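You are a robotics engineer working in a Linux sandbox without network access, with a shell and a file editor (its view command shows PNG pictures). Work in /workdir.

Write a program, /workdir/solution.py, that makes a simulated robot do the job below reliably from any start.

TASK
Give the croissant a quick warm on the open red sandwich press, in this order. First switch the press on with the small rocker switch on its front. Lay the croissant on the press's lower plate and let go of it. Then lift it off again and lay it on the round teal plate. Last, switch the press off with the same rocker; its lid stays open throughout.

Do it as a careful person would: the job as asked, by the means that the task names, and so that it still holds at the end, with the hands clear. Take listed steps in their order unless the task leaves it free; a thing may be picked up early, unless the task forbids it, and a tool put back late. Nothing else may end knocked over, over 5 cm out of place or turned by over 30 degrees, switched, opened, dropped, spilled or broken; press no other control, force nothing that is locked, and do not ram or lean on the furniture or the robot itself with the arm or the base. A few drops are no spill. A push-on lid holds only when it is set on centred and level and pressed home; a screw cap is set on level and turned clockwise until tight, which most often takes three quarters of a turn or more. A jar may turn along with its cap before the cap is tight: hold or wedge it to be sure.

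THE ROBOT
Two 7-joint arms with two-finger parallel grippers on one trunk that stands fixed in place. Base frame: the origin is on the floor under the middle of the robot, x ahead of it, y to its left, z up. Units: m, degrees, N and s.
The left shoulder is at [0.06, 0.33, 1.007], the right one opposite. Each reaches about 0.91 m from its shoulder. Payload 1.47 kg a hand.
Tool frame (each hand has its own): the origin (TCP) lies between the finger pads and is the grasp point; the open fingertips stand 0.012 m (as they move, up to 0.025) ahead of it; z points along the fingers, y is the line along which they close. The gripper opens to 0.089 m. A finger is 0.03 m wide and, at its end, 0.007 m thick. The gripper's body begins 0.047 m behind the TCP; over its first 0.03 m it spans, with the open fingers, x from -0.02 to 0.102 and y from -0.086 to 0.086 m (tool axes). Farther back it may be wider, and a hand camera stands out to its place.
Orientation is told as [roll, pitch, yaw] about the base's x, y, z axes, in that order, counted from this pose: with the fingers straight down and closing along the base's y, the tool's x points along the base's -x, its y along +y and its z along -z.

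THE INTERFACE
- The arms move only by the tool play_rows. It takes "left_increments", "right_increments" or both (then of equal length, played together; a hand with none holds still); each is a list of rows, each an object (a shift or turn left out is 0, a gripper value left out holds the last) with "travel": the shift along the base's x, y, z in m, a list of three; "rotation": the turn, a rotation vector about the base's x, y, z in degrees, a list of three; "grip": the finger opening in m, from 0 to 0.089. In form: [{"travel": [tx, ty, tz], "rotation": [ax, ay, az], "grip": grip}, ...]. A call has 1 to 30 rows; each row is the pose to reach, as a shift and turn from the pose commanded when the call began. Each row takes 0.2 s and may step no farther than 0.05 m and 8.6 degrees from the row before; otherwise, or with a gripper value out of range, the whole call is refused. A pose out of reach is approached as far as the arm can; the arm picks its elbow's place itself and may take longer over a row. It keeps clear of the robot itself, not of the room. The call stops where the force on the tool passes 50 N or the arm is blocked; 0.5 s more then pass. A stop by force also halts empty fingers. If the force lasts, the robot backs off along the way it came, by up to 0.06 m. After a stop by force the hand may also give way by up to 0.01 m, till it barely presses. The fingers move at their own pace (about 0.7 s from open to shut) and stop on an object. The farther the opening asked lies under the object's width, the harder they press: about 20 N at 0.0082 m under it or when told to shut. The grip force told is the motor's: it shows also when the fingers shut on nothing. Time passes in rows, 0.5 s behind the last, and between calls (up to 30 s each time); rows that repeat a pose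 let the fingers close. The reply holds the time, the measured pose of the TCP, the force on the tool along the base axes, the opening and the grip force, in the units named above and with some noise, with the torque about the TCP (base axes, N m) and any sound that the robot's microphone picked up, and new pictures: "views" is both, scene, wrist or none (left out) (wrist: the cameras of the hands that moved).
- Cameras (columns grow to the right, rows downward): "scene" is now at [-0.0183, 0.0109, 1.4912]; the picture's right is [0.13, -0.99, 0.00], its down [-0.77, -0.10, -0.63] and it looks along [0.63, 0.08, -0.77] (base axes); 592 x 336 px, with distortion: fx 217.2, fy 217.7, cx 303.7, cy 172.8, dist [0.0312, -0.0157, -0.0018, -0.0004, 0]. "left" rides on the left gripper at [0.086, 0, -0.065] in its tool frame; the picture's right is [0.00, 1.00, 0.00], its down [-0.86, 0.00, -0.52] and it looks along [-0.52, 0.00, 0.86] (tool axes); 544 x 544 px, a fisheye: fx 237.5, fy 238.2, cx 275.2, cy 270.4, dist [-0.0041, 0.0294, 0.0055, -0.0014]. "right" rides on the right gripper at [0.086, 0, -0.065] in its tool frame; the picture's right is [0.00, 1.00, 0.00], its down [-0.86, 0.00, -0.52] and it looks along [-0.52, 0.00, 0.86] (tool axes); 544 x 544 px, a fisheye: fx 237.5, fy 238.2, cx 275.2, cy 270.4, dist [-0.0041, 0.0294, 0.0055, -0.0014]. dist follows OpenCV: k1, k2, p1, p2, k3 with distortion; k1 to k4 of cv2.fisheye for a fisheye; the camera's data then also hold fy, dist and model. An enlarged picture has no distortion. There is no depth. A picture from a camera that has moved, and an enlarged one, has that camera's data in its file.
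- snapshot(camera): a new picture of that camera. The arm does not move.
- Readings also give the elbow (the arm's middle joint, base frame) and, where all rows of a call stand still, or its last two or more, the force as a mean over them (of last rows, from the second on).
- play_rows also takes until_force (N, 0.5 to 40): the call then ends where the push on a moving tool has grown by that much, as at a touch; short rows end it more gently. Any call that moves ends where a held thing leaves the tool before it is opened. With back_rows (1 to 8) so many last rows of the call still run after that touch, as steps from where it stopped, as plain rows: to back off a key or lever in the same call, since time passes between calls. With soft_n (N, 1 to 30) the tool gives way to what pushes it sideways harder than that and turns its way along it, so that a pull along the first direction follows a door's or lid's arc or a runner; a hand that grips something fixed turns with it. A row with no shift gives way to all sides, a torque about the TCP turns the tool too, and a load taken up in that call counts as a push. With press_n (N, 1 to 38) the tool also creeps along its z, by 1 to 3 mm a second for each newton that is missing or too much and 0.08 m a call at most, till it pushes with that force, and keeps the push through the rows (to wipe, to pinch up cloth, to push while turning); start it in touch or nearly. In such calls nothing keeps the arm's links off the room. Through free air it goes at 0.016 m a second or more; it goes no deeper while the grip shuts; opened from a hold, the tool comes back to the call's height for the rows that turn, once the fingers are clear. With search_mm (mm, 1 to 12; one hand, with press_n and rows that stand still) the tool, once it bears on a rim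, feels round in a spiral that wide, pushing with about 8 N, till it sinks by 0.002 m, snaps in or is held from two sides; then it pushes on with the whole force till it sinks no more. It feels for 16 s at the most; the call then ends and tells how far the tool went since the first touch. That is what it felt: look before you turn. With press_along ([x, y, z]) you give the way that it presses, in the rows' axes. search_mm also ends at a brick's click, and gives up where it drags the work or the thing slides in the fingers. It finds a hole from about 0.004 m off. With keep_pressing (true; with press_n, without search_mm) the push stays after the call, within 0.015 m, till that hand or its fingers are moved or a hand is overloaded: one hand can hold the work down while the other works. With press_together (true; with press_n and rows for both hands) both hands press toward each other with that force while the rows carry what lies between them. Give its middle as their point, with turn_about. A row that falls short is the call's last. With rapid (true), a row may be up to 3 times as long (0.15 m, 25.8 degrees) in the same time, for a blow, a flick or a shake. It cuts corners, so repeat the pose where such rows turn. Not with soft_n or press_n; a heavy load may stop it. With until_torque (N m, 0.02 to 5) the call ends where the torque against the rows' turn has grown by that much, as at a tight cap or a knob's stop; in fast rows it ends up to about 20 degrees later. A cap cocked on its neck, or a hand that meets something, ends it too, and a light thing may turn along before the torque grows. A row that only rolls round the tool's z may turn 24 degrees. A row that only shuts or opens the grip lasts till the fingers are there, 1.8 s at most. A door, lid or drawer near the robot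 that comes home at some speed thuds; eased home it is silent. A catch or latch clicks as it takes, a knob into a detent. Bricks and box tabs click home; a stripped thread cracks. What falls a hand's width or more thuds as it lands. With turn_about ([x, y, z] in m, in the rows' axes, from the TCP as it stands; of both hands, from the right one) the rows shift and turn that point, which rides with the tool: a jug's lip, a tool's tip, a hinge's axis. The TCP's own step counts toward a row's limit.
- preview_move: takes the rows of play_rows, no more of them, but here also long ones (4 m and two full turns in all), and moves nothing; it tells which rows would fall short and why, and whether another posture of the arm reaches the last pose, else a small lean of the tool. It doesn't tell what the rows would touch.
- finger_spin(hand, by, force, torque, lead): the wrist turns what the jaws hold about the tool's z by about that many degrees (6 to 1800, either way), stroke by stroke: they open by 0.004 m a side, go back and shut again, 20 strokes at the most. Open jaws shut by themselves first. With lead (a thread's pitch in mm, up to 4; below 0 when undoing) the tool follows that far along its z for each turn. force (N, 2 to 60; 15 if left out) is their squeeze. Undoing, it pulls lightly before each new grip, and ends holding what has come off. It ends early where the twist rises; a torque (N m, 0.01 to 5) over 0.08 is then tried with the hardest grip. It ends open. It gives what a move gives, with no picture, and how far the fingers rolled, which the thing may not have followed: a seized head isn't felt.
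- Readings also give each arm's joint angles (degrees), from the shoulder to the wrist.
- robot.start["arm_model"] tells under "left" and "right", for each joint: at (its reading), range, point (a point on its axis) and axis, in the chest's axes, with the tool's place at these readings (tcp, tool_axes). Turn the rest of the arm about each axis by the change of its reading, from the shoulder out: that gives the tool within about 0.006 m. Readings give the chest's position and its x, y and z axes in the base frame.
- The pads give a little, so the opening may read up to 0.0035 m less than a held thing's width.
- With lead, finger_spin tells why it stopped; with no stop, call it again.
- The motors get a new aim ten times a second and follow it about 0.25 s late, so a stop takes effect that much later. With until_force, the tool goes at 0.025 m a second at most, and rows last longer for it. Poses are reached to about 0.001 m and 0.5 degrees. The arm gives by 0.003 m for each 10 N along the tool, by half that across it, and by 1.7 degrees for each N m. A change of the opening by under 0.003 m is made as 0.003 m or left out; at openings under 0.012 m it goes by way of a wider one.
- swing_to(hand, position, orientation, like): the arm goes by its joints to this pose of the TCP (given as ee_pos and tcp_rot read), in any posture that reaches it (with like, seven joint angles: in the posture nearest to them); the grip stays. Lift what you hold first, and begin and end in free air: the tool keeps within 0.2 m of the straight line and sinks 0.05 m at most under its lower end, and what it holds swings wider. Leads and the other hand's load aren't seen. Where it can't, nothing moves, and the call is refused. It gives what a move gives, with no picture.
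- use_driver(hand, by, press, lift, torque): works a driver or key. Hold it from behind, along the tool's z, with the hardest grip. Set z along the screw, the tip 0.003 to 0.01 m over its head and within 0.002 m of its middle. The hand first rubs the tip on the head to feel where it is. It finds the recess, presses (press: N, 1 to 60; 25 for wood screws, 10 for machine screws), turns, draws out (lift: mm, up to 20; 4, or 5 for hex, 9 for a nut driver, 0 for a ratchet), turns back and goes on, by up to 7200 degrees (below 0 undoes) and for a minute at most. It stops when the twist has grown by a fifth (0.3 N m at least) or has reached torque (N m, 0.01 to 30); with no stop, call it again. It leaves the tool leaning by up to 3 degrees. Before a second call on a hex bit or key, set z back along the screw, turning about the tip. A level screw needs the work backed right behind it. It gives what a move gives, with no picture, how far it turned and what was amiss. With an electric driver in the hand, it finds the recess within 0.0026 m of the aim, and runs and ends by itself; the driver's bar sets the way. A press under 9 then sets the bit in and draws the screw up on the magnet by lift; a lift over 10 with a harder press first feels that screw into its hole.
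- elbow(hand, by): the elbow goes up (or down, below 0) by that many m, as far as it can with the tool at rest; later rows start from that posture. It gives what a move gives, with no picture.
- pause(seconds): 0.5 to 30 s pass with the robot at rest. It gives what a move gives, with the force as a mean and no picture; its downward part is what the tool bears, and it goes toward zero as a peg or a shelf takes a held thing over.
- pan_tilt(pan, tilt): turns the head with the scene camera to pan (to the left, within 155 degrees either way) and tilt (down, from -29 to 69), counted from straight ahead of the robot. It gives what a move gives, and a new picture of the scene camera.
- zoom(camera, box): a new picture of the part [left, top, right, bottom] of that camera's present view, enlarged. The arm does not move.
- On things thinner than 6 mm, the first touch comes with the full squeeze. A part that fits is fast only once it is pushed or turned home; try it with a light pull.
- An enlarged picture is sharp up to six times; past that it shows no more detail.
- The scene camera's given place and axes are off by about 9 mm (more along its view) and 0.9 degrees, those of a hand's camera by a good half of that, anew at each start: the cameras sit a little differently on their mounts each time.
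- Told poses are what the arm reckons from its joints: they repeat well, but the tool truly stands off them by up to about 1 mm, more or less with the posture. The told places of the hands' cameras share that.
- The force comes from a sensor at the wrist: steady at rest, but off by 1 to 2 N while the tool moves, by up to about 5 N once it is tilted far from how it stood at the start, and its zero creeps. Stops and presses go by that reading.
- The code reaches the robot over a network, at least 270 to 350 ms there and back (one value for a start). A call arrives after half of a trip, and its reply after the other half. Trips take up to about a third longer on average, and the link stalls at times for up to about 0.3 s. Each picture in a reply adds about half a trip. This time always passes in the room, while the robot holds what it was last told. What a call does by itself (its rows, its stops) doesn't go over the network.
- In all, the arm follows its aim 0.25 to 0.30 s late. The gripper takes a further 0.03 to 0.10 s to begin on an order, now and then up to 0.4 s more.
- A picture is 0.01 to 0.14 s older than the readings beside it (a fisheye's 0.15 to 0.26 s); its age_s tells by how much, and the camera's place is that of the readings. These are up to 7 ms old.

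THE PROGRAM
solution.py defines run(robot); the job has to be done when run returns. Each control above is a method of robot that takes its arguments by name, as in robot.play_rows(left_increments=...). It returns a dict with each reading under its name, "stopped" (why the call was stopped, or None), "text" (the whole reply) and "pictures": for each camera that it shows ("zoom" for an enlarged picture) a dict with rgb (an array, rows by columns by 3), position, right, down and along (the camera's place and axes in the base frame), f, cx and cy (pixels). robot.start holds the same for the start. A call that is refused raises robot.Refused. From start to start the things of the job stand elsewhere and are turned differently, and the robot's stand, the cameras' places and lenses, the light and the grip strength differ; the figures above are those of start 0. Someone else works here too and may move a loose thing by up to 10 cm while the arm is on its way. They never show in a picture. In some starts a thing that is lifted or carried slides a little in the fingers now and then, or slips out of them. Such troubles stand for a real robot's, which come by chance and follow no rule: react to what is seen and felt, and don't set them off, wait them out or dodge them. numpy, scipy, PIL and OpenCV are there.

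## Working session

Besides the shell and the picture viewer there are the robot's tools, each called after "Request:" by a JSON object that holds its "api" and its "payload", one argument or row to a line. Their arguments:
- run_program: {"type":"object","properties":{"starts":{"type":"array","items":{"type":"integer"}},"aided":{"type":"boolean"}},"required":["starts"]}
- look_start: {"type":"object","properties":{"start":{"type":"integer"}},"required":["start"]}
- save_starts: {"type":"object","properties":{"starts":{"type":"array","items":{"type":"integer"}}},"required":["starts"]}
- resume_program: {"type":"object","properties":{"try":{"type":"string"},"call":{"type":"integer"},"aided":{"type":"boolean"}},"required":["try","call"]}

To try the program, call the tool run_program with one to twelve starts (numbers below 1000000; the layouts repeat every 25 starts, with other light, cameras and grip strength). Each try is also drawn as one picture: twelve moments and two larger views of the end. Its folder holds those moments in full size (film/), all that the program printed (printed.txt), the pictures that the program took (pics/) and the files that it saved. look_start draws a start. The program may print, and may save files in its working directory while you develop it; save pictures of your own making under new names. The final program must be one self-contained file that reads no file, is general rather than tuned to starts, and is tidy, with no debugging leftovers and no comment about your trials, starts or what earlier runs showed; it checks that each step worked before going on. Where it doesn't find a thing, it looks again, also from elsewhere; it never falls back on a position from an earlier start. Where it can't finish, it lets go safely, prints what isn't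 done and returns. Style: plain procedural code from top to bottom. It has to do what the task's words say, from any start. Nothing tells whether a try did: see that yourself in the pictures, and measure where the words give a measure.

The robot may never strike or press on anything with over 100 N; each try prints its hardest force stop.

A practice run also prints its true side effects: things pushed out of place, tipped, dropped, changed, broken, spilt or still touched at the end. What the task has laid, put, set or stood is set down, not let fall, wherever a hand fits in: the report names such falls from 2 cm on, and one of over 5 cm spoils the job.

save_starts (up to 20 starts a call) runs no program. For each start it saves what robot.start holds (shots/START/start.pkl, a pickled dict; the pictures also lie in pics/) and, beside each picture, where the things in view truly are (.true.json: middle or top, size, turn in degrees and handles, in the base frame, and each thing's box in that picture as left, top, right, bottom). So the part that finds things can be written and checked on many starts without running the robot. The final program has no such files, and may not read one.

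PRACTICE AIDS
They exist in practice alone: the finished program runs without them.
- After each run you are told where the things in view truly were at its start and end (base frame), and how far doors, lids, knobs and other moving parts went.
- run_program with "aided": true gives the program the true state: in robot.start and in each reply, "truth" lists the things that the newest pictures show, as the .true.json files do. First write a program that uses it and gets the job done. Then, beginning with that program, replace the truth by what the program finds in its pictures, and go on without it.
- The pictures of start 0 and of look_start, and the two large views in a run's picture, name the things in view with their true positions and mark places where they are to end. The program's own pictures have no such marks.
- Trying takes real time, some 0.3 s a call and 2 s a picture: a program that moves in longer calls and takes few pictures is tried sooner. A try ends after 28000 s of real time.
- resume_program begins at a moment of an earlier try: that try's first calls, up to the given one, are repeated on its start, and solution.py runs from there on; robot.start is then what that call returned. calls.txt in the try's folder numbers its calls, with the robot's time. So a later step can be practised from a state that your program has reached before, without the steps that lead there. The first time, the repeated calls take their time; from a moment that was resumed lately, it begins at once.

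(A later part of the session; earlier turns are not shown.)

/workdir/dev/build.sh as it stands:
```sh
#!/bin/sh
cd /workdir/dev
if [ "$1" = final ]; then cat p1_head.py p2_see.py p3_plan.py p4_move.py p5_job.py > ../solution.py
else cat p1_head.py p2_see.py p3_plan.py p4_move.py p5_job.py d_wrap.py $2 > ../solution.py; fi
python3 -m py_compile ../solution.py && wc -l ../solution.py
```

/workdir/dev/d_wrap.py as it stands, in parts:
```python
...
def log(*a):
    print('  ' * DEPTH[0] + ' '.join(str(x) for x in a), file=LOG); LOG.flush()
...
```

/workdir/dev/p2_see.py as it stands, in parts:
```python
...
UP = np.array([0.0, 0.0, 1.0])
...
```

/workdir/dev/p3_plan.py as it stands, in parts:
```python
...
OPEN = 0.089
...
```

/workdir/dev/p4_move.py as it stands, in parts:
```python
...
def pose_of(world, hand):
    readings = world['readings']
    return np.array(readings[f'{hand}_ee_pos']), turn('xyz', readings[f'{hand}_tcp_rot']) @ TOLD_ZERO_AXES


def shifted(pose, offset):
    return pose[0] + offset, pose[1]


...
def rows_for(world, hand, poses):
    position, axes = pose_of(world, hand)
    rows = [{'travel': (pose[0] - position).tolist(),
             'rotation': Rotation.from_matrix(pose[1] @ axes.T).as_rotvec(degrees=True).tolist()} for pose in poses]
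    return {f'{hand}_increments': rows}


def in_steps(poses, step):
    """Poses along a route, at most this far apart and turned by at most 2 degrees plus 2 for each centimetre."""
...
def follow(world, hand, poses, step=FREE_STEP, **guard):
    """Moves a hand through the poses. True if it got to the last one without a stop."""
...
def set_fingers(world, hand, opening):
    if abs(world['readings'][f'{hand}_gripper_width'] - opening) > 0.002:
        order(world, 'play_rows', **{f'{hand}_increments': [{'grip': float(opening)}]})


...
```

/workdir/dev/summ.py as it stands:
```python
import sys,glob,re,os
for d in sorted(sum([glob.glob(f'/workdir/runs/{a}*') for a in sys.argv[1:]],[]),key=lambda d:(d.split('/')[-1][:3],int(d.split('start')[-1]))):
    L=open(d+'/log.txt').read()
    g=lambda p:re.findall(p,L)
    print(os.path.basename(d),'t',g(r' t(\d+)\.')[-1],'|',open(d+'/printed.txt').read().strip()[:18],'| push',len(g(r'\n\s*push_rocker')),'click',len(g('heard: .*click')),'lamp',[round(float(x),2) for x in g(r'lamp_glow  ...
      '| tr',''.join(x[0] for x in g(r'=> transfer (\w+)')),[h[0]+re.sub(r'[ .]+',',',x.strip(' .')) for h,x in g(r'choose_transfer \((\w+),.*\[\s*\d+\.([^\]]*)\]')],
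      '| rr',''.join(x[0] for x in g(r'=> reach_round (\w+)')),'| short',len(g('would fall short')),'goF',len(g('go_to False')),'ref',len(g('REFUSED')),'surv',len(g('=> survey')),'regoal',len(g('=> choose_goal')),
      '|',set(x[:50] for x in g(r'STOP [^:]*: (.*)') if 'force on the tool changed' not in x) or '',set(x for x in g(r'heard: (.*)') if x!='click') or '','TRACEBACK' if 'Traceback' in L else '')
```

```bash
cd /workdir/dev && python3 summ.py 013; cat > hl.sh <<'EOF'
#!/bin/sh
# in-hand history of a run
awk '/^ *squeeze/{p=1} /=> let_go/{p=0; print "--"} p' /workdir/runs/$1/log.txt | grep -v "picture\|find_plate\|=> \|w 0.07\|w 0.088" | sed -E 's/play_rows //; s/J \[[^]]*\] //; s/stopped in //; s/\((left|right) hand\)//; s/the force on the tool changed.*/force/; s/the held thing left.*/LEFT/; s/^ +//' | cut -c1-190
EOF
chmod +x hl.sh; for s in 22 47 72; do echo == $s; ./hl.sh 013_start$s; done
```

```text
013_start22 t 203 | The croissant was  | push 2 click 2 lamp [0.48, 0.01] | tr TT ['l42,0,0', 'l49,0,0'] | rr TT | short 0 goF 0 ref 0 surv 1 regoal 0 | {'the held thing left the tool; the commanded pose i'}  
013_start47 t 200 | The croissant was  | push 2 click 2 lamp [0.52, 0.02] | tr TT ['l42,0,0', 'l42,0,0'] | rr TT | short 0 goF 0 ref 0 surv 1 regoal 0 |   
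013_start72 t 196 | The croissant was  | push 2 click 2 lamp [0.35, 0.02] | tr TT ['l42,0,0', 'l42,0,0'] | rr TT | short 0 goF 0 ref 0 surv 1 regoal 0 | {'the held thing left the tool; the commanded pose i'}  
== 22
squeeze  left
#46 t88.7 left n1 <[0.6058, -0.12, 0.9352] [-71, -42, 180]> F [-0.4, -0.1, 0.2] w 0.0687 0.0 C[4, 0, -8] y110 t0 foot0.9 
#47 t90.4 left n1 <[0.6058, -0.1201, 0.9352] [-71, -42, 180]> F [-0.4, -0.4, 0.1] w 0.0661 0.6 C[5, 2, -8] y110 t0 foot0.9 
#48 t91.7 left n1 <[0.6059, -0.1199, 0.9357] [-71, -42, 180]> F [-0.1, 0.0, 1.0] w 0.0615 0.9 C[5, 2, -9] y110 t0 foot0.9 
#49 t93.6 left n1 <[0.6065, -0.1209, 0.9347] [-71, -42, 180]> F [0.1, -0.2, -0.3] w 0.0563 6.5 C[6, 2, -8] y110 t0 foot0.9 STOP row 1 : LEFT
#50 t95.5 left n5 <[0.6065, -0.1205, 0.9553] [-71, -42, 180]> F [-0.2, -0.1, -0.7] w 0.0571 2.2 C[6, 2, -9] y110 t0 foot0.919 
carry_to  left 402 <[0.8131, -0.0018, 0.985] [150, 0, 0]> grill_goals
#51 t100.2 left n18 <[0.8086, 0.0005, 1.0122] [-30, -42, 180]> F [-0.3, -0.2, -0.8] w 0.0571 2.7 C[7, 2, -10] y151 t3 foot0.973 
set_down  left 402
#52 t103.8 left n14 <[0.8088, 0.0004, 0.9965] [-30, -42, 180]> F [-0.5, -0.1, 0.3] w 0.0571 2.6 C[7, 2, -11] y151 t3 foot0.957 STOP row 13 : force
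let_go  left 402
--
squeeze  left
#69 t130.8 left n1 <[0.8107, 0.0014, 0.9939] [-31, -49, -180]> F [-0.2, -0.3, 0.0] w 0.0687 0.0 C[6, 2, -9] y151 t0 foot0.958 
#70 t131.9 left n1 <[0.8107, 0.0014, 0.9939] [-31, -49, -180]> F [-0.3, -0.4, 0.0] w 0.0661 0.0 C[6, 2, -9] y151 t0 foot0.958 
#71 t133.0 left n1 <[0.8106, 0.0014, 0.9941] [-31, -49, -180]> F [-0.5, -0.1, 0.3] w 0.0615 1.7 C[6, 3, -9] y151 t0 foot0.958 
#72 t134.7 left n1 <[0.8111, 0.0015, 0.9933] [-31, -49, -180]> F [-0.2, -0.1, -0.7] w 0.058 1.9 C[7, 2, -7] y150 t0 foot0.959 STOP row 1 : LEFT
#73 t136.5 left n1 <[0.8111, 0.0013, 0.9935] [-31, -49, -180]> F [-0.2, -0.2, 0.0] w 0.0551 9.5 C[8, 2, -9] y150 t0 foot0.958 STOP row 1 : LEFT
#74 t137.6 left n5 <[0.8112, 0.0017, 1.0001] [-31, -49, -180]> F [-0.2, 0.1, -0.9] w 0.0548 2.8 C[9, 2, -8] y150 t0 foot0.964 STOP row 2 : LEFT
carry_to  left 437 <[0.7918, 0.2964, 0.933] [-170, 0, 0]> plate_goals
#75 t142.8 left n21 <[0.7841, 0.2941, 0.962] [10, -49, 180]> F [-0.4, -0.8, -1.1] w 0.0548 2.4 C[9, 2, -9] y-169 t0 foot0.926 
set_down  left 437
#77 t147.7 left n15 <[0.785, 0.2947, 0.9412] [10, -49, 180]> F [-0.4, -0.7, 0.4] w 0.0548 2.0 C[9, 3, -8] y-169 t0 foot0.906 STOP row 15 : force
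let_go  left 437
--
== 47
squeeze  left
#46 t85.3 left n1 <[0.6072, -0.1209, 0.935] [-71, -42, -180]> F [0.5, 0.0, 0.0] w 0.0688 0.2 C[3, -1, -8] y109 t0 foot0.9 
#47 t87.0 left n1 <[0.6071, -0.121, 0.935] [-71, -42, -180]> F [0.2, -0.3, 0.1] w 0.0661 0.5 C[2, 0, -8] y110 t0 foot0.9 
#48 t88.2 left n1 <[0.6072, -0.1208, 0.9354] [-71, -42, -180]> F [0.3, 0.0, 0.2] w 0.0625 0.6 C[3, 0, -8] y110 t0 foot0.9 
#49 t89.9 left n1 <[0.6068, -0.1208, 0.9355] [-71, -42, -180]> F [0.0, 0.1, 0.5] w 0.0605 1.5 C[3, 0, -8] y110 t0 foot0.9 
#50 t91.2 left n1 <[0.6067, -0.1207, 0.9359] [-71, -42, -180]> F [0.1, 0.2, 0.9] w 0.058 3.8 C[4, 0, -9] y110 t0 foot0.9 
#51 t93.0 left n5 <[0.6074, -0.1209, 0.955] [-71, -42, -180]> F [0.1, 0.1, -0.8] w 0.0576 2.7 C[3, 0, -9] y110 t0 foot0.919 
carry_to  left 402 <[0.8097, -0.0014, 0.985] [150, 0, 0]> grill_goals
#52 t97.7 left n19 <[0.8051, 0.0005, 1.0138] [-30, -42, 180]> F [0.3, -0.2, 0.2] w 0.0576 2.7 C[3, 0, -9] y150 t0 foot0.977 
set_down  left 402
#53 t101.7 left n15 <[0.8056, 0.0011, 0.9943] [-30, -42, 180]> F [0.2, -0.4, 0.5] w 0.058 3.0 C[3, 1, -9] y150 t0 foot0.958 STOP row 15 : force
let_go  left 402
--
squeeze  left
#70 t127.9 left n1 <[0.8068, 0.0009, 0.9939] [-31, -42, -180]> F [0.2, 0.2, 0.0] w 0.0684 0.1 C[2, 0, -9] y150 t0 foot0.958 
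#71 t129.5 left n1 <[0.8068, 0.0009, 0.9939] [-31, -42, -180]> F [0.1, 0.2, 0.1] w 0.0661 0.2 C[2, 0, -9] y150 t0 foot0.958 
#72 t131.0 left n1 <[0.8067, 0.001, 0.9942] [-31, -42, -180]> F [-0.1, 0.4, 0.4] w 0.0632 0.9 C[2, 0, -9] y150 t0 foot0.958 
#73 t132.3 left n1 <[0.8063, 0.0013, 0.9947] [-31, -42, -180]> F [-0.1, 0.4, 0.7] w 0.0605 1.4 C[4, 1, -10] y150 t0 foot0.958 
#74 t133.6 left n1 <[0.8072, 0.0012, 0.9947] [-31, -42, -180]> F [0.2, -0.2, 2.3] w 0.0576 3.7 C[4, 1, -10] y150 t0 foot0.958 
#75 t135.4 left n5 <[0.8071, 0.0017, 1.0141] [-31, -42, -180]> F [0.1, 0.0, -0.8] w 0.0576 2.2 C[3, 0, -9] y150 t0 foot0.977 
carry_to  left 402 <[0.7885, 0.2945, 0.933] [-160, 0, 0]> plate_goals
#76 t140.7 left n22 <[0.7836, 0.2924, 0.9613] [20, -42, 180]> F [0.1, -0.5, -0.8] w 0.0576 2.7 C[4, 0, -9] y-160 t0 foot0.924 
set_down  left 402
#78 t145.0 left n15 <[0.7845, 0.2924, 0.9423] [20, -42, 180]> F [0.0, -0.3, 0.2] w 0.0576 3.1 C[4, 0, -9] y-159 t0 foot0.906 STOP row 15 : force
let_go  left 402
--
== 72
squeeze  left
#46 t86.6 left n1 <[0.6064, -0.1211, 0.9355] [-71, -42, -180]> F [0.1, 0.4, 0.0] w 0.0689 0.2 C[3, 0, -8] y109 t0 foot0.9 
#47 t88.2 left n1 <[0.6064, -0.1211, 0.9355] [-71, -42, -180]> F [0.1, 0.3, -0.1] w 0.0659 0.1 C[3, 0, -8] y109 t0 foot0.9 
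#48 t89.4 left n1 <[0.6064, -0.121, 0.9351] [-71, -42, -180]> F [0.2, 0.2, 1.6] w 0.0624 1.0 C[3, 0, -8] y109 t0 foot0.9 
#49 t91.0 left n1 <[0.6062, -0.1209, 0.9346] [-71, -42, -180]> F [0.2, 0.2, -0.1] w 0.0629 1.3 C[4, -1, -8] y109 t0 foot0.9 STOP row 1 : LEFT
#50 t92.1 left n1 <[0.6063, -0.1209, 0.9355] [-71, -42, -180]> F [-0.5, 0.5, 1.7] w 0.0572 3.5 C[4, 0, -8] y109 t0 foot0.9 
#51 t93.9 left n5 <[0.6065, -0.1206, 0.9551] [-71, -42, -180]> F [0.1, 0.3, -0.8] w 0.0572 3.1 C[5, 0, -8] y109 t0 foot0.919 
carry_to  left 402 <[0.8116, -0.0023, 0.985] [150, 0, 0]> grill_goals
#52 t98.4 left n18 <[0.8071, -0.0003, 1.0132] [-30, -42, -180]> F [0.1, -0.2, -0.2] w 0.0572 3.3 C[5, 0, -9] y150 t0 foot0.977 
set_down  left 402
#53 t102.2 left n15 <[0.8065, -0.0002, 0.9935] [-30, -42, -180]> F [0.2, -0.3, 0.2] w 0.0572 3.1 C[5, 0, -9] y150 t0 foot0.958 STOP row 15 : force
let_go  left 402
--
squeeze  left
#70 t128.2 left n1 <[0.8088, -0.0017, 0.9947] [-31, -42, -180]> F [0.0, 0.3, 0.2] w 0.0689 0.0 C[3, 0, -10] y150 t0 foot0.958 
#71 t129.2 left n1 <[0.8088, -0.0017, 0.9947] [-31, -42, -180]> F [0.0, 0.3, 0.3] w 0.0659 0.6 C[3, 0, -10] y150 t0 foot0.958 
#72 t130.9 left n1 <[0.8086, -0.0018, 0.9939] [-31, -42, -180]> F [0.4, 0.1, -0.3] w 0.0637 0.7 C[3, 0, -9] y150 t0 foot0.958 STOP row 1 : LEFT
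#73 t132.6 left n1 <[0.8085, -0.0019, 0.9929] [-31, -42, -180]> F [0.3, 0.3, 0.2] w 0.0605 5.2 C[4, 0, -8] y149 t0 foot0.958 STOP row 1 : LEFT
#74 t133.7 left n5 <[0.8084, -0.002, 0.9986] [-31, -42, -180]> F [0.0, 0.2, -0.5] w 0.0599 4.6 C[5, 0, -8] y149 t0 foot0.963 STOP row 2 : LEFT
carry_to  left 402 <[0.7896, 0.2889, 0.933] [-160, 0, 0]> plate_goals
#75 t138.7 left n21 <[0.7844, 0.2871, 0.9607] [20, -42, 180]> F [0.2, 0.3, -0.5] w 0.0608 1.6 C[6, 0, -14] y-160 t0 foot0.92 
set_down  left 402
#77 t142.7 left n15 <[0.7851, 0.2874, 0.9459] [20, -42, 180]> F [0.3, 0.3, -0.1] w 0.0608 1.7 C[6, 0, -13] y-160 t0 foot0.906 STOP row 13 : force
let_go  left 402
--
```

```bash
cd /workdir/dev && for r in 009_start0 010_start1 010_start5 010_start13 013_start22 013_start47 013_start72; do echo $r $(grep -o "w 0.0 [0-9.]*" ../runs/$r/log.txt | head -3 | tr '\n' ' ') LEFT=$(grep -c "held thing left" ../runs/$r/log.txt); done; ./hl.sh 010_start1 | cut -c1-120;  grep -n "reach_round True" -B3 ../runs/013_start47/log.txt | head -3 | cut -c1-80
cat > x2.py <<'EOF'

def _run(robot):
    world = {'robot': robot, 'readings': robot.start}
    hand='left'
    def watch(tag,n):
        o=[]
        for i in range(n):
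            r=robot.r.pause(seconds=0.5)
            o.append('%.1f/%.1f%s'%(r['left_gripper_width']*1000,r['left_gripper_force'],'!' if r['stopped'] else ''))
        log(tag,r['time_s'],' '.join(o))
    for g in (0.072,0.069,0.066,0.063,0.060,0.057):
        set_fingers(world,hand,g)
        if g<0.067: watch(g,10)
    log(world['readings']['text'])
    follow(world,hand,[shifted(pose_of(world,hand),0.02*UP)],0.005); watch('up',20)
    follow(world,hand,[shifted(pose_of(world,hand),-0.02*UP)],0.005)
    set_fingers(world,hand,OPEN)
EOF
./build.sh dev x2.py
```

```text
009_start0 w 0.0 16.6 w 0.0 16.5 w 0.0 16.3 LEFT=0
010_start1 w 0.0 22.7 w 0.0 22.7 w 0.0 23.0 LEFT=0
010_start5 w 0.0 16.5 w 0.0 16.5 w 0.0 16.2 LEFT=0
010_start13 w 0.0 22.9 w 0.0 22.8 w 0.0 23.1 LEFT=3
013_start22 w 0.0 22.8 w 0.0 23.1 w 0.0 22.9 LEFT=4
013_start47 w 0.0 18.2 w 0.0 17.6 w 0.0 18.1 LEFT=0
013_start72 w 0.0 19.4 w 0.0 19.4 w 0.0 18.9 LEFT=4
squeeze  right
#59 t112.2 right n1 <[0.7936, -0.413, 0.9387] [25, -14, 159]> F [-0.5, 0.3, -1.2] w 0.0688 0.0 
#60 t113.8 right n1 <[0.7936, -0.413, 0.9388] [25, -14, 159]> F [-0.4, 0.3, -1.2] w 0.0655 0.0 
#61 t115.4 right n1 <[0.7936, -0.413, 0.9389] [25, -14, 159]> F [-0.4, 0.2, -1.0] w 0.0633 0.3 
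#62 t116.7 right n1 <[0.7936, -0.4129, 0.9392] [25, -14, 159]> F [-0.5, 0.3, -0.4] w 0.0596 0.9 
#63 t118.0 right n1 <[0.7935, -0.4128, 0.9391] [25, -14, 159]> F [-0.3, 0.4, 0.6] w 0.0573 2.2 
#64 t119.9 right n5 <[0.7936, -0.4126, 0.9585] [25, -14, 159]> F [-0.4, 0.4, -2.3] w 0.0573 1.6 
carry_to  right 42 <[0.7754, -0.0841, 0.985] [60, 0, 0]> grill_goals
#65 t126.0 right n25 <[0.7704, -0.0825, 1.0164] [65, -14, 159]> F [-0.5, 0.4, -1.4] w 0.0573 1.6 
set_down  right 42
#66 t130.0 right n15 <[0.7713, -0.0833, 0.9965] [65, -14, 159]> F [-0.4, 0.4, -0.9] w 0.0573 2.0 STOP row 15 : force
let_go  right 42
--
squeeze  right
#83 t158.8 right n1 <[0.7725, -0.092, 0.9939] [60, -49, 180]> F [-0.3, 0.5, 0.7] w 0.0688 0.1 
#84 t159.9 right n1 <[0.7725, -0.0919, 0.9939] [60, -49, 180]> F [-0.5, 0.6, 0.8] w 0.0659 0.0 
#85 t161.3 right n1 <[0.7726, -0.0921, 0.9943] [60, -49, 180]> F [-0.6, 0.3, 1.1] w 0.0625 0.9 
#86 t162.7 right n1 <[0.7724, -0.0922, 0.9945] [60, -49, 180]> F [-0.8, 0.3, 1.2] w 0.0603 1.6 
#87 t164.0 right n1 <[0.7723, -0.0913, 0.9948] [60, -49, 180]> F [-0.5, 0.0, 1.4] w 0.0577 3.1 
#88 t165.9 right n5 <[0.773, -0.0919, 1.0142] [60, -49, 180]> F [-0.6, 0.9, 0.1] w 0.0577 2.9 
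carry_to  right 192 <[0.7054, 0.2277, 0.933] [40, 0, 0]> plate_goals
#89 t171.6 right n24 <[0.7001, 0.2235, 0.962] [40, -49, 180]> F [-0.9, 0.6, -1.0] w 0.0577 3.0 
choose_goal  right 192 ([36..<[0.7112, 0.2403, 0.933] [-10, 0, 0]>],arr)
#92 t173.8 right n1 <[0.7047, 0.2349, 0.9623] [40, -49, -179]> F [-0.6, 0.9, -0.8] w 0.0577 3.2 
set_down  right 192
#94 t178.5 right n15 <[0.7054, 0.2357, 0.9421] [40, -49, -180]> F [-0.8, 0.8, 0.4] w 0.0577 3.2 STOP row 15 : force
let_go  right 192
--
100-      #42 t80.9 play_rows left n14 <[0.607, -0.1212, 0.9354] [-71, -42, -180
101-      #43 picture left
102-      track_croissant {frame:<[0.6086, -0.1252, 0.9266] [108, 0, 0]> fit:0.7
1107 ../solution.py
```

Request:
{"api": "resume_program", "payload": {
  "try": "010_start22",
  "call": 43,
  "aided": true
}}

```text
start 22: the program ran to its end; ended at 182 s after 69 calls; force stops 0; side effects: none; picture: runs/014_start22/film.png
truly, at the start (base frame, m): sandwich press switch middle [0.699, -0.11, 0.928], turned to -7.0 degrees (shut -7.0, open 7.0); croissant middle [0.607, -0.124, 0.927], turned 109.0 degrees; second sandwich press plate top [0.819, 0.0, 0.958], turned -90.0 degrees; teal plate middle [0.789, 0.294, 0.908], turned -7.0 degrees; mini oven door middle [0.697, -0.611, 1.043], turned to -0.0 degrees (shut 0.0, open 88.0); mini oven temperature dial middle [0.683, -0.831, 1.092], turned to -0.0 degrees (shut 0.0, open 270.0); mini oven timer dial middle [0.683, -0.831, 0.994], turned to 0.0 degrees (shut 0.0, open 270.0)
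truly, at the end (base frame, m): sandwich press switch middle [0.699, -0.11, 0.927], turned to 7.0 degrees (shut -7.0, open 7.0); croissant middle [0.611, -0.126, 0.927], turned 110.0 degrees; second sandwich press plate top [0.819, 0.0, 0.958], turned -90.0 degrees; teal plate middle [0.789, 0.294, 0.908], turned -7.0 degrees; sandwich press middle [0.836, 0.0, 0.934], turned -90.0 degrees; mini oven door middle [0.697, -0.611, 1.043], turned to -0.0 degrees (shut 0.0, open 88.0); sandwich press cord middle [1.04, -0.135, 0.928]; sandwich press plate middle [0.999, 0.0, 1.106], turned to 100.0 degrees (shut 0.0, open 100.0)
truly, parts that move: sandwich press switch turns from -7 (shut) to 7 (open) degrees: -7 at the start, -7 to 7 on the way, 7 at the end; mini oven door turns from 0 (shut) to 88 (open) degrees: -0 at the start, -0 to -0 on the way, -0 at the end; mini oven temperature dial turns from 0 (shut) to 270 (open) degrees: -0 at the start, -0 to -0 on the way, -0 at the end; mini oven timer dial turns from 0 (shut) to 270 (open) degrees: 0 at the start, 0 to 0 on the way, 0 at the end; sandwich press plate turns from 0 (shut) to 100 (open) degrees: 100 at the start, 100 to 100 on the way, 100 at the end
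```

```bash
cd /workdir/runs/014_start22 && sed -E 's/J \[[^]]*\] //' log.txt | cut -c1-230
```

```text
#1 t85.1 play_rows left n1 <[0.6072, -0.1211, 0.9349] [-71, -42, 180]> F [-0.2, -0.1, 0.0] w 0.0719 0.1 C[3, -1, -8] y109 t0 foot0.9 
#2 t86.7 play_rows left n1 <[0.6071, -0.1212, 0.935] [-71, -42, 180]> F [-0.3, -0.3, 0.1] w 0.0687 0.2 C[3, 0, -8] y110 t0 foot0.9 
#3 t88.3 play_rows left n1 <[0.6071, -0.1212, 0.935] [-71, -42, 180]> F [-0.3, -0.2, 0.1] w 0.0661 0.2 C[2, 1, -8] y110 t0 foot0.9 
0.066 102.1 66.1/0.0 66.1/0.5 66.1/0.3 66.1/0.3 66.1/0.0 66.1/0.5 66.1/0.4 66.1/0.1 66.1/0.3 66.1/0.2
#4 t103.5 play_rows left n1 <[0.6072, -0.1212, 0.9354] [-71, -42, 180]> F [-0.3, -0.1, 0.3] w 0.0635 2.8 C[4, 2, -8] y110 t0 foot0.9 STOP stopped in row 1 (left hand): the held thing left the tool; the commanded pose is now the me
0.063 117.5 63.2/0.6 63.2/0.9 63.2/1.1 63.2/0.6 63.2/1.4 63.2/0.0 63.2/0.9 63.2/0.9 63.2/0.3 63.2/0.6
#5 t119.2 play_rows left n1 <[0.6071, -0.1212, 0.9347] [-71, -42, 180]> F [-0.3, -0.2, -0.7] w 0.0609 1.5 C[5, 2, -8] y110 t0 foot0.9 STOP stopped in row 1 (left hand): the held thing left the tool; the commanded pose is now the m
0.06 133.1 60.9/1.7 60.9/2.0 60.9/1.7 60.9/1.3 60.9/1.2 60.9/1.6 60.9/1.2 60.9/1.0 60.9/1.8 60.9/1.0
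#6 t134.8 play_rows left n1 <[0.6069, -0.1211, 0.9341] [-71, -42, -180]> F [-0.1, 0.0, -0.5] w 0.0577 2.6 C[6, 1, -7] y110 t0 foot0.9 STOP stopped in row 1 (left hand): the held thing left the tool; the commanded pose is now the m
0.057 148.7 57.7/2.5 57.7/2.4 57.7/2.7 57.7/1.7 57.7/2.0 57.7/2.0 57.7/2.1 57.7/2.3 57.7/2.0 57.7/1.8
time_s: 134.8
left_ee_pos: [0.6069, -0.1211, 0.9341]
left_tcp_rot: [-0.1, 42.2, 108.6]
left_contact_force: [-0.1, 0.0, -0.5]
left_mean force: [-0.18, -0.08, -0.04]
left_ft_torque: [0.0, 0.01, 0.02]
left_gripper_width: 0.0577
left_gripper_force: 2.6
left_joint angles: [33.1, 30.1, 3.6, 94.6, 49.8, 28.3, -74.8]
left_elbow: [0.2191, 0.2221, 1.2339]
right_ee_pos: [0.38, -0.4197, 1.2202]
right_tcp_rot: [0.0, 45.1, -175.0]
right_contact_force: [-0.3, -0.1, -0.4]
right_mean force: [-0.31, -0.17, -0.39]
right_ft_torque: [0.03, -0.09, 0.01]
right_gripper_width: 0.0887
right_gripper_force: 0.1
right_joint angles: [1.7, -58.4, -15.3, 136.3, -1.5, 57.2, -16.4]
right_elbow: [-0.1621, -0.35, 1.2038]
left joints allow a turn about the tool's z of: [170.0, -260.0]
chest position: [-0.0, 0.0001, 1.007]
chest axes: [[1.0, 0.0, 0.0], [0.0, 1.0, 0.0], [0.0, 0.0, 1.0]]
head pan, tilt: [0.1, 42.0]
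stopped in row 1 (left hand): the held thing left the tool; the commanded pose is now the measured one
#7 t150.6 play_rows left n5 <[0.6074, -0.1213, 0.9546] [-71, -42, -180]> F [0.0, -0.3, -0.7] w 0.0577 2.3 C[6, 2, -8] y110 t0 foot0.92 
up 178.0 57.7/1.7 57.7/2.4 57.7/2.2 57.7/2.3 57.7/2.1 57.7/2.6 57.7/1.8 57.7/2.3 57.7/2.0 57.7/1.8 57.7/2.0 57.7/1.8 57.7/2.1 57.7/1.6 57.7/1.9 57.7/2.2 57.7/1.8 57.7/2.5 57.7/2.0 57.7/2.3
#8 t180.0 play_rows left n5 <[0.6072, -0.1212, 0.9343] [-71, -42, -180]> F [-0.3, 0.0, -0.6] w 0.0577 2.2 C[6, 2, -7] y110 t0 foot0.9 
#9 t181.4 play_rows left n1 <[0.6071, -0.1212, 0.9343] [-71, -42, -180]> F [-0.3, -0.1, 0.1] w 0.0887 0.0 C[6, 2, -7] y110 t0 foot0.9 
```

```bash
cd /workdir/dev && cat > x3.py <<'EOF'

def _run(robot):
    world = {'robot': robot, 'readings': robot.start}
    hand='left'; R=robot.r
    P=pose_of(world,hand)
    def c(r): return [t for t in r['truth'] if t['name']=='croissant'][0]
    def play(rows,**k):
        t0=world['readings']['time_s']
        r=R.play_rows(left_increments=rows,**k); world['readings']={**world['readings'],**r}
        return '%.1fs %.1f/%.1f z%.1f%s'%(r['time_s']-t0,r['left_gripper_width']*1000,r['left_gripper_force'],r['left_contact_force'][2],' LEFT' if r['stopped'] else '')
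    def reset():
        play([{'grip':0.089}])
        t=c(world['readings']); pose=(np.array(t['centre'])+P[1]@[0.002,0,-0.009],P[1])
        play(rows_for(world,hand,in_steps([pose_of(world,hand),pose],0.01))['left_increments'])
    z=P[1][:,2]
    V={
     'onestep':lambda:[play([{'grip':0.058}])],
     'two':lambda:[play([{'grip':0.07}]),play([{'grip':0.058}])],
     '4mm':lambda:[play([{'grip':g}]) for g in (0.070,0.066,0.062,0.058)],
     '3mm':lambda:[play([{'grip':g}]) for g in (0.070,0.067,0.064,0.061,0.058)],
     'ramp':lambda:[play([{'grip':0.074}]),play([{'grip':g} for g in (0.070,0.066,0.062,0.058,0.058)])],
     'retract':lambda:[play([{'grip':0.07}])]+[play([{'grip':g,'travel':(-0.0008*z).tolist()}]) for g in (0.066,0.062,0.058)],
    }
    for rep in range(3):
        for name,f in V.items():
            reset(); a=np.array(c(world['readings'])['centre'])
            o=f(); o.append(play([{}]))
            log(name,' | '.join(o),((np.array(c(world['readings'])['centre'])-a)*1000).round())
    play([{'grip':0.089}])
EOF
./build.sh dev x3.py
```

```text
1119 ../solution.py
```

Request:
{"api": "resume_program", "payload": {
  "try": "010_start22",
  "call": 43,
  "aided": true
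}}

```text
start 22: the program ran to its end; ended at 234 s after 109 calls; force stops 0; side effects: sandwich press switch is still touched; picture: runs/015_start22/film.png
truly, at the start (base frame, m): sandwich press switch middle [0.699, -0.11, 0.928], turned to -7.0 degrees (shut -7.0, open 7.0); croissant middle [0.607, -0.124, 0.927], turned 109.0 degrees; second sandwich press plate top [0.819, 0.0, 0.958], turned -90.0 degrees; teal plate middle [0.789, 0.294, 0.908], turned -7.0 degrees; mini oven door middle [0.697, -0.611, 1.043], turned to -0.0 degrees (shut 0.0, open 88.0); mini oven temperature dial middle [0.683, -0.831, 1.092], turned to -0.0 degrees (shut 0.0, open 270.0); mini oven timer dial middle [0.683, -0.831, 0.994], turned to 0.0 degrees (shut 0.0, open 270.0)
truly, at the end (base frame, m): sandwich press switch middle [0.699, -0.11, 0.927], turned to 6.3 degrees (shut -7.0, open 7.0); croissant middle [0.644, -0.141, 0.927], turned 110.0 degrees; second sandwich press plate top [0.819, 0.0, 0.958], turned -90.0 degrees; teal plate middle [0.789, 0.294, 0.908], turned -7.0 degrees; sandwich press middle [0.836, 0.0, 0.934], turned -90.0 degrees; sandwich press cord middle [1.04, -0.135, 0.928]; mini oven door middle [0.697, -0.611, 1.043], turned to -0.0 degrees (shut 0.0, open 88.0); sandwich press plate middle [0.999, 0.0, 1.106], turned to 100.0 degrees (shut 0.0, open 100.0)
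truly, parts that move: sandwich press switch turns from -7 (shut) to 7 (open) degrees: -7 at the start, -7 to 7 on the way, 6.3 at the end; mini oven door turns from 0 (shut) to 88 (open) degrees: -0 at the start, -0 to -0 on the way, -0 at the end; mini oven temperature dial turns from 0 (shut) to 270 (open) degrees: -0 at the start, -0 to -0 on the way, -0 at the end; mini oven timer dial turns from 0 (shut) to 270 (open) degrees: 0 at the start, 0 to 0 on the way, 0 at the end; sandwich press plate turns from 0 (shut) to 100 (open) degrees: 100 at the start, 100 to 100 on the way, 100 at the end
```

```bash
cd /workdir/runs/015_start22 && sort -s -k1,1 log.txt | cut -c1-230
```

```text
3mm 1.3s 69.6/0.2 z-0.1 | 1.1s 66.7/0.3 z-0.1 | 1.7s 64.1/0.7 z0.3 | 1.7s 61.5/1.0 z-0.7 LEFT | 1.7s 58.3/5.8 z-0.2 LEFT | 1.1s 59.2/1.9 z-0.5 [ 3. -3.  0.]
3mm 1.3s 69.6/0.1 z0.1 | 1.7s 66.7/0.1 z0.0 | 1.7s 64.1/1.0 z0.2 | 1.7s 61.2/1.1 z0.2 LEFT | 1.8s 59.2/1.8 z0.6 LEFT | 1.2s 59.7/9.3 z0.1 LEFT [ 2. -2.  0.]
3mm 1.3s 69.6/0.2 z0.2 | 1.1s 66.4/0.3 z0.4 | 1.1s 64.1/0.8 z0.3 | 1.3s 59.7/1.9 z1.3 | 1.6s 59.2/2.3 z0.2 LEFT | 1.0s 60.9/6.1 z0.2 LEFT [ 2. -3.  0.]
4mm 1.3s 69.6/0.1 z-0.1 | 1.6s 66.1/0.8 z-0.1 | 1.3s 60.0/2.0 z1.3 | 1.4s 58.0/2.4 z0.6 | 1.1s 58.0/3.1 z0.4 [2. 0. 0.]
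4mm 1.3s 69.6/0.1 z0.0 | 1.1s 65.5/0.1 z-0.1 | 1.1s 62.1/0.9 z0.7 | 1.8s 58.9/1.8 z-0.5 LEFT | 1.1s 58.9/1.7 z-0.5 [ 2. -1.  1.]
4mm 1.5s 69.9/0.0 z0.3 | 1.7s 66.1/0.2 z0.3 | 1.7s 62.3/1.0 z-0.5 LEFT | 1.7s 60.0/8.9 z0.2 LEFT | 1.9s 58.0/3.7 z2.5 [ 3. -2.  0.]
onestep 1.5s 56.8/4.1 z2.2 | 1.1s 57.1/3.9 z2.3 [2. 0. 0.]
onestep 1.5s 57.1/3.5 z1.3 | 1.1s 57.1/2.6 z1.5 [2. 0. 0.]
onestep 1.7s 56.3/3.2 z1.5 | 1.0s 56.8/3.2 z1.8 [ 2. -1.  0.]
ramp 1.3s 73.9/0.1 z-0.3 | 2.1s 58.9/3.4 z0.2 LEFT | 1.1s 58.9/2.4 z-0.1 [ 2. -1.  0.]
ramp 1.3s 73.9/0.0 z0.1 | 2.5s 57.7/3.2 z1.6 | 1.1s 57.7/2.6 z1.7 [2. 0. 0.]
ramp 1.3s 73.9/0.0 z0.1 | 2.5s 60.0/1.3 z0.2 LEFT | 1.1s 57.7/2.7 z0.3 [ 3. -1.  0.]
retract 1.3s 69.6/0.1 z-0.1 | 1.7s 65.5/0.0 z-0.2 | 1.7s 62.1/0.8 z-0.1 | 1.4s 56.3/3.0 z-0.2 | 1.2s 56.3/3.5 z0.0 [2. 0. 0.]
retract 1.5s 69.9/0.0 z-0.1 | 1.6s 66.1/0.2 z0.0 | 1.4s 62.1/0.0 z-0.2 | 1.3s 56.3/3.4 z0.6 | 1.1s 56.8/3.3 z1.0 [2. 0. 0.]
retract 1.3s 69.6/0.1 z0.2 | 1.1s 65.5/0.0 z0.1 | 1.7s 62.1/0.7 z0.5 | 1.3s 56.3/2.9 z0.6 | 1.1s 56.3/2.9 z0.5 [1. 0. 0.]
two 1.3s 69.6/0.0 z-0.1 | 1.3s 58.9/3.7 z2.0 | 1.1s 58.9/3.0 z1.6 [ 1. -1.  0.]
two 1.3s 69.9/0.1 z-0.2 | 1.3s 56.8/4.1 z2.0 | 1.1s 56.8/3.1 z2.2 [ 1. -1.  0.]
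two 1.3s 69.9/0.1 z0.2 | 1.5s 57.1/2.9 z1.1 | 1.1s 57.7/3.0 z1.3 [2. 0. 0.]
```

```bash
cd /workdir/dev && cat > x3.py <<'EOF'

def _run(robot):
    world = {'robot': robot, 'readings': robot.start}
    hand='left'; R=robot.r
    P=pose_of(world,hand)
    def c(r): return [t for t in r['truth'] if t['name']=='croissant'][0]
    def play(rows,**k):
        t0=world['readings']['time_s']
        r=R.play_rows(left_increments=rows,**k); world['readings']={**world['readings'],**r}
        return '%.1fs %.1f/%.1f z%.1f%s'%(r['time_s']-t0,r['left_gripper_width']*1000,r['left_gripper_force'],r['left_contact_force'][2],' LEFT' if r['stopped'] else '')
    def to(*poses): return play(rows_for(world,hand,in_steps([pose_of(world,hand),*poses],0.005))['left_increments'])
    def reset():
        play([{'grip':0.089}])
        t=c(world['readings']); to((np.array(t['centre'])+P[1]@[0.002,0,-0.009],P[1]))
    z=P[1][:,2]
    V={
     'one60':lambda:[play([{'grip':0.060}])],
     'one58':lambda:[play([{'grip':0.058}])],
     'one56':lambda:[play([{'grip':0.056}])],
     'mov58':lambda:[play([{'grip':0.058,'travel':(-0.0005*z).tolist()},{'travel':(-0.001*z).tolist()},{'travel':(-0.001*z).tolist()}])],
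    }
    for rep in range(7):
        for name,f in V.items():
            reset()
            o=f(); o.append(play([{}])); o.append(to(shifted(P,0.02*UP))); t=c(world['readings']); o.append(to(P))
            log(name,' | '.join(o),t['foot_top_z'][0],t['tilt'])
    play([{'grip':0.089}])
EOF
./build.sh dev x3.py; grep -n "reach_round True" -B2 ../runs/013_start72/log.txt | head -1
```

```text
1117 ../solution.py
101-      #43 picture left
```

Request:
{"api": "resume_program", "payload": {
  "try": "010_start22",
  "call": 43,
  "aided": true
}}

```text
start 22: the program ran to its end; ended at 339 s after 169 calls; force stops 0; side effects: none; picture: runs/016_start22/film.png
truly, at the start (base frame, m): sandwich press switch middle [0.699, -0.11, 0.928], turned to -7.0 degrees (shut -7.0, open 7.0); croissant middle [0.607, -0.124, 0.927], turned 109.0 degrees; second sandwich press plate top [0.819, 0.0, 0.958], turned -90.0 degrees; teal plate middle [0.789, 0.294, 0.908], turned -7.0 degrees; mini oven door middle [0.697, -0.611, 1.043], turned to -0.0 degrees (shut 0.0, open 88.0); mini oven temperature dial middle [0.683, -0.831, 1.092], turned to -0.0 degrees (shut 0.0, open 270.0); mini oven timer dial middle [0.683, -0.831, 0.994], turned to 0.0 degrees (shut 0.0, open 270.0)
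truly, at the end (base frame, m): sandwich press switch middle [0.699, -0.11, 0.927], turned to 7.0 degrees (shut -7.0, open 7.0); croissant middle [0.613, -0.133, 0.927], turned 113.0 degrees; second sandwich press plate top [0.819, 0.0, 0.958], turned -90.0 degrees; teal plate middle [0.789, 0.294, 0.908], turned -7.0 degrees; sandwich press middle [0.836, 0.0, 0.934], turned -90.0 degrees; mini oven door middle [0.697, -0.611, 1.043], turned to -0.0 degrees (shut 0.0, open 88.0); sandwich press cord middle [1.04, -0.135, 0.928]; sandwich press plate middle [0.999, 0.0, 1.106], turned to 100.0 degrees (shut 0.0, open 100.0)
truly, parts that move: sandwich press switch turns from -7 (shut) to 7 (open) degrees: -7 at the start, -7 to 7 on the way, 7 at the end; mini oven door turns from 0 (shut) to 88 (open) degrees: -0 at the start, -0 to -0 on the way, -0 at the end; mini oven temperature dial turns from 0 (shut) to 270 (open) degrees: -0 at the start, -0 to -0 on the way, -0 at the end; mini oven timer dial turns from 0 (shut) to 270 (open) degrees: 0 at the start, 0 to 0 on the way, 0 at the end; sandwich press plate turns from 0 (shut) to 100 (open) degrees: 100 at the start, 100 to 100 on the way, 100 at the end
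```

Request:
{"api": "resume_program", "payload": {
  "try": "013_start72",
  "call": 43,
  "aided": true
}}

```text
start 72: the program ran to its end; ended at 321 s after 169 calls; force stops 0; side effects: none; picture: runs/017_start72/film.png
truly, at the start (base frame, m): sandwich press switch middle [0.699, -0.11, 0.928], turned to -7.0 degrees (shut -7.0, open 7.0); croissant middle [0.607, -0.124, 0.927], turned 109.0 degrees; second sandwich press plate top [0.819, 0.0, 0.958], turned -90.0 degrees; teal plate middle [0.789, 0.294, 0.908], turned -7.0 degrees; mini oven door middle [0.697, -0.611, 1.043], turned to -0.0 degrees (shut 0.0, open 88.0); mini oven temperature dial middle [0.683, -0.831, 1.092], turned to -0.0 degrees (shut 0.0, open 270.0); mini oven timer dial middle [0.683, -0.831, 0.994], turned to 0.0 degrees (shut 0.0, open 270.0)
truly, at the end (base frame, m): sandwich press switch middle [0.699, -0.11, 0.927], turned to 7.0 degrees (shut -7.0, open 7.0); croissant middle [0.608, -0.127, 0.927], turned 109.0 degrees; second sandwich press plate top [0.819, 0.0, 0.958], turned -90.0 degrees; teal plate middle [0.789, 0.294, 0.908], turned -7.0 degrees; sandwich press middle [0.836, 0.0, 0.934], turned -90.0 degrees; mini oven door middle [0.697, -0.611, 1.043], turned to -0.0 degrees (shut 0.0, open 88.0); sandwich press cord middle [1.04, -0.135, 0.928]; sandwich press plate middle [0.999, 0.0, 1.106], turned to 100.0 degrees (shut 0.0, open 100.0)
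truly, parts that move: sandwich press switch turns from -7 (shut) to 7 (open) degrees: -7 at the start, -7 to 7 on the way, 7 at the end; mini oven door turns from 0 (shut) to 88 (open) degrees: -0 at the start, -0 to -0 on the way, -0 at the end; mini oven temperature dial turns from 0 (shut) to 270 (open) degrees: -0 at the start, -0 to -0 on the way, -0 at the end; mini oven timer dial turns from 0 (shut) to 270 (open) degrees: 0 at the start, 0 to 0 on the way, 0 at the end; toaster browning dial turns from 0 (shut) to 250 (open) degrees: 100 at the start, 100 to 100 on the way, 100 at the end; toaster lever slides from 0 (shut) to 76 (open) mm: -0 at the start, -0 to -0 on the way, -0 at the end; sandwich press plate turns from 0 (shut) to 100 (open) degrees: 100 at the start, 100 to 100 on the way, 100 at the end
```

```bash
cd /workdir/runs && for d in 016_start22 017_start72; do echo $d; sort -s -k1,1 $d/log.txt | sed -E 's/ z-?[0-9.]+//g' | cut -c1-130; done
```

```text
016_start22
mov58 2.0s 56.0/2.8 | 1.1s 56.0/2.8 | 1.7s 56.0/2.5 | 1.9s 56.0/3.2 0.918 1
mov58 1.9s 56.8/3.1 | 1.1s 56.8/2.5 | 1.7s 56.8/2.5 | 2.0s 56.8/2.6 0.919 0
mov58 1.9s 58.0/1.6 | 1.1s 58.3/1.7 | 1.7s 58.0/1.5 | 2.7s 58.3/2.5 0.92 0
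mov58 1.9s 58.3/1.2 | 1.1s 58.3/1.8 | 1.7s 58.0/1.5 | 1.9s 58.3/1.5 0.919 0
mov58 2.1s 58.9/2.1 LEFT | 1.1s 58.3/1.5 | 1.8s 58.3/0.6 | 1.8s 58.3/1.0 0.919 0
mov58 1.9s 58.3/1.7 | 1.1s 58.3/2.0 | 1.7s 58.3/1.2 | 2.1s 58.3/1.9 0.92 1
mov58 1.9s 55.7/2.4 | 1.2s 56.0/2.6 | 1.7s 59.2/0.1 | 1.6s 58.3/0.9 LEFT 0.896 11
one56 2.3s 56.8/4.4 LEFT | 1.1s 56.0/2.4 | 2.0s 56.0/2.7 | 1.7s 56.0/2.8 0.92 0
one56 1.6s 54.8/4.8 | 1.1s 54.8/3.8 | 1.7s 54.5/3.8 | 1.7s 54.5/4.2 0.917 0
one56 1.5s 53.6/20.2 | 1.5s 57.1/4.5 LEFT | 1.7s 56.3/2.3 | 1.7s 56.3/2.9 0.917 0
one56 1.6s 56.8/3.2 | 1.1s 56.8/2.5 | 1.6s 56.8/2.1 | 1.8s 56.8/2.2 0.919 0
one56 1.7s 54.5/3.6 | 1.1s 54.8/3.7 | 1.8s 54.5/3.6 | 1.7s 54.5/2.9 0.918 1
one56 1.5s 54.8/3.7 | 1.1s 54.8/3.8 | 1.7s 54.8/3.3 | 1.7s 54.8/3.3 0.917 0
one56 1.5s 56.3/2.9 | 1.1s 56.8/2.2 | 1.9s 56.3/2.7 | 2.1s 56.3/2.3 0.92 1
one58 1.5s 58.9/3.0 | 1.1s 58.9/2.5 | 1.7s 58.3/2.7 | 1.8s 58.3/2.4 0.918 0
one58 1.5s 56.3/3.5 | 1.1s 56.3/2.8 | 1.7s 56.3/2.3 | 1.7s 56.0/3.1 0.918 0
one58 1.5s 57.1/3.0 | 1.1s 57.1/2.4 | 1.9s 57.1/2.0 | 1.6s 57.1/2.8 0.918 0
one58 1.5s 57.1/2.8 | 1.1s 57.1/2.2 | 1.7s 56.8/1.7 | 1.9s 56.8/2.6 0.92 0
one58 2.0s 58.3/1.4 LEFT | 1.0s 58.3/1.3 | 2.0s 58.3/2.1 | 1.8s 58.3/1.3 0.92 1
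one58 1.5s 58.3/2.3 | 1.1s 58.3/1.7 | 1.8s 58.3/1.6 | 1.7s 58.3/2.0 0.918 0
one58 1.5s 56.3/3.1 | 1.1s 56.3/2.7 | 2.5s 56.3/2.5 LEFT | 0.9s 60.0/5.2 LEFT 0.898 4
one60 2.2s 59.7/2.4 LEFT | 1.1s 59.7/2.2 | 1.7s 59.7/1.9 | 1.9s 59.7/2.1 0.92 0
one60 1.5s 55.1/0.1 | 0.8s 60.3/1.4 LEFT | 2.0s 60.3/0.7 | 1.7s 60.3/1.2 0.92 1
one60 1.5s 60.0/1.0 | 1.1s 60.0/1.4 | 1.7s 60.0/1.3 | 1.7s 60.0/1.5 0.918 1
one60 1.6s 59.2/1.5 | 1.1s 59.2/1.6 | 1.7s 59.2/1.1 | 1.7s 59.2/0.9 0.919 0
one60 1.5s 59.7/1.1 | 1.1s 59.7/1.3 | 1.7s 59.7/0.7 | 1.9s 59.7/1.2 0.92 0
one60 1.5s 60.0/0.6 | 1.1s 60.0/1.3 | 1.7s 60.0/0.6 | 1.7s 60.0/1.0 0.92 0
one60 1.5s 59.7/1.4 | 1.1s 59.2/1.6 | 1.8s 59.2/1.0 | 1.9s 59.2/1.2 0.919 1
017_start72
mov58 1.8s 58.9/2.4 | 1.1s 59.1/2.3 | 1.6s 58.9/2.5 | 1.9s 59.1/2.3 0.92 0
mov58 1.8s 59.1/2.4 | 1.1s 59.1/1.9 | 1.7s 58.9/2.4 | 1.7s 59.1/2.4 0.919 0
mov58 1.9s 59.1/2.4 | 1.0s 59.1/2.8 | 1.6s 58.9/1.6 | 1.8s 58.9/1.1 0.919 0
mov58 2.0s 58.9/1.9 | 1.0s 59.1/2.5 | 1.7s 58.9/1.7 | 1.8s 58.9/2.3 0.919 0
mov58 1.8s 59.1/2.1 | 1.1s 59.1/2.6 | 1.7s 58.9/1.8 | 1.8s 58.9/1.6 0.92 0
mov58 1.6s 58.9/2.2 | 1.1s 59.1/2.4 | 1.6s 58.9/2.5 | 1.7s 58.9/1.7 0.918 0
mov58 1.9s 59.1/2.0 | 1.0s 59.1/1.9 | 1.7s 58.9/1.9 | 1.8s 58.9/1.3 0.919 1
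one56 1.4s 57.2/3.9 | 1.1s 57.2/3.6 | 1.6s 57.2/3.4 | 1.7s 57.2/3.3 0.918 0
one56 1.4s 57.2/4.1 | 1.0s 57.2/3.2 | 1.6s 57.2/3.3 | 1.6s 57.2/3.1 0.918 0
one56 1.4s 57.5/3.3 | 1.0s 57.5/3.1 | 1.7s 57.2/3.0 | 1.6s 57.2/2.4 0.919 0
one56 1.2s 57.5/3.7 | 1.2s 57.5/3.1 | 1.6s 57.2/2.6 | 1.7s 57.2/3.2 0.919 0
one56 1.5s 57.5/3.3 | 1.0s 57.5/3.2 | 1.6s 57.2/3.0 | 1.7s 57.2/2.6 0.918 0
one56 1.5s 57.5/3.8 | 1.0s 57.5/3.5 | 1.7s 57.2/2.7 | 1.6s 57.2/2.9 0.917 0
one56 1.4s 57.2/3.5 | 1.1s 57.5/3.3 | 1.6s 57.2/2.6 | 1.6s 57.2/3.1 0.917 1
one58 1.2s 58.9/2.9 | 1.0s 58.9/2.3 | 1.9s 58.9/2.4 | 1.6s 58.9/2.5 0.92 0
one58 1.2s 58.9/3.1 | 1.1s 58.9/2.3 | 1.8s 58.9/2.4 | 1.7s 58.9/2.0 0.92 0
one58 2.0s 59.7/5.6 LEFT | 1.0s 58.3/2.2 | 1.8s 58.1/2.8 | 1.9s 58.1/2.8 0.921 0
one58 1.5s 59.1/2.4 | 1.1s 59.1/2.2 | 1.8s 58.9/1.9 | 1.6s 58.9/2.0 0.919 0
one58 1.4s 58.9/2.4 | 1.1s 58.9/1.8 | 1.8s 58.3/2.0 | 1.6s 58.3/2.2 0.919 0
one58 1.5s 59.1/2.5 | 1.0s 58.9/2.6 | 1.7s 58.9/2.2 | 1.6s 58.9/2.2 0.919 0
one58 1.4s 59.1/3.1 | 1.1s 59.1/2.3 | 1.9s 58.9/1.8 | 1.6s 58.9/2.4 0.92 0
one60 1.5s 60.8/2.1 | 1.0s 60.8/1.4 | 1.9s 60.8/1.2 | 1.6s 60.8/1.1 0.92 0
one60 1.4s 60.8/2.2 | 1.1s 60.8/2.1 | 1.8s 60.8/1.2 | 1.8s 60.8/1.1 0.92 0
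one60 1.5s 60.8/1.7 | 1.0s 60.5/2.0 | 1.8s 60.5/1.3 | 1.9s 60.5/1.5 0.921 0
one60 1.4s 60.8/1.9 | 1.1s 60.8/1.0 | 1.8s 60.5/1.1 | 1.7s 60.5/1.3 0.919 1
one60 1.2s 60.8/3.1 | 1.1s 60.8/1.5 | 1.8s 60.5/1.4 | 1.8s 60.5/1.2 0.92 0
one60 1.2s 60.8/1.8 | 1.0s 60.5/1.1 | 1.9s 60.5/1.7 | 1.6s 60.5/1.2 0.92 0
one60 1.4s 60.8/1.5 | 1.0s 60.8/1.4 | 2.0s 60.5/1.8 | 1.8s 60.5/1.4 0.92 0
```

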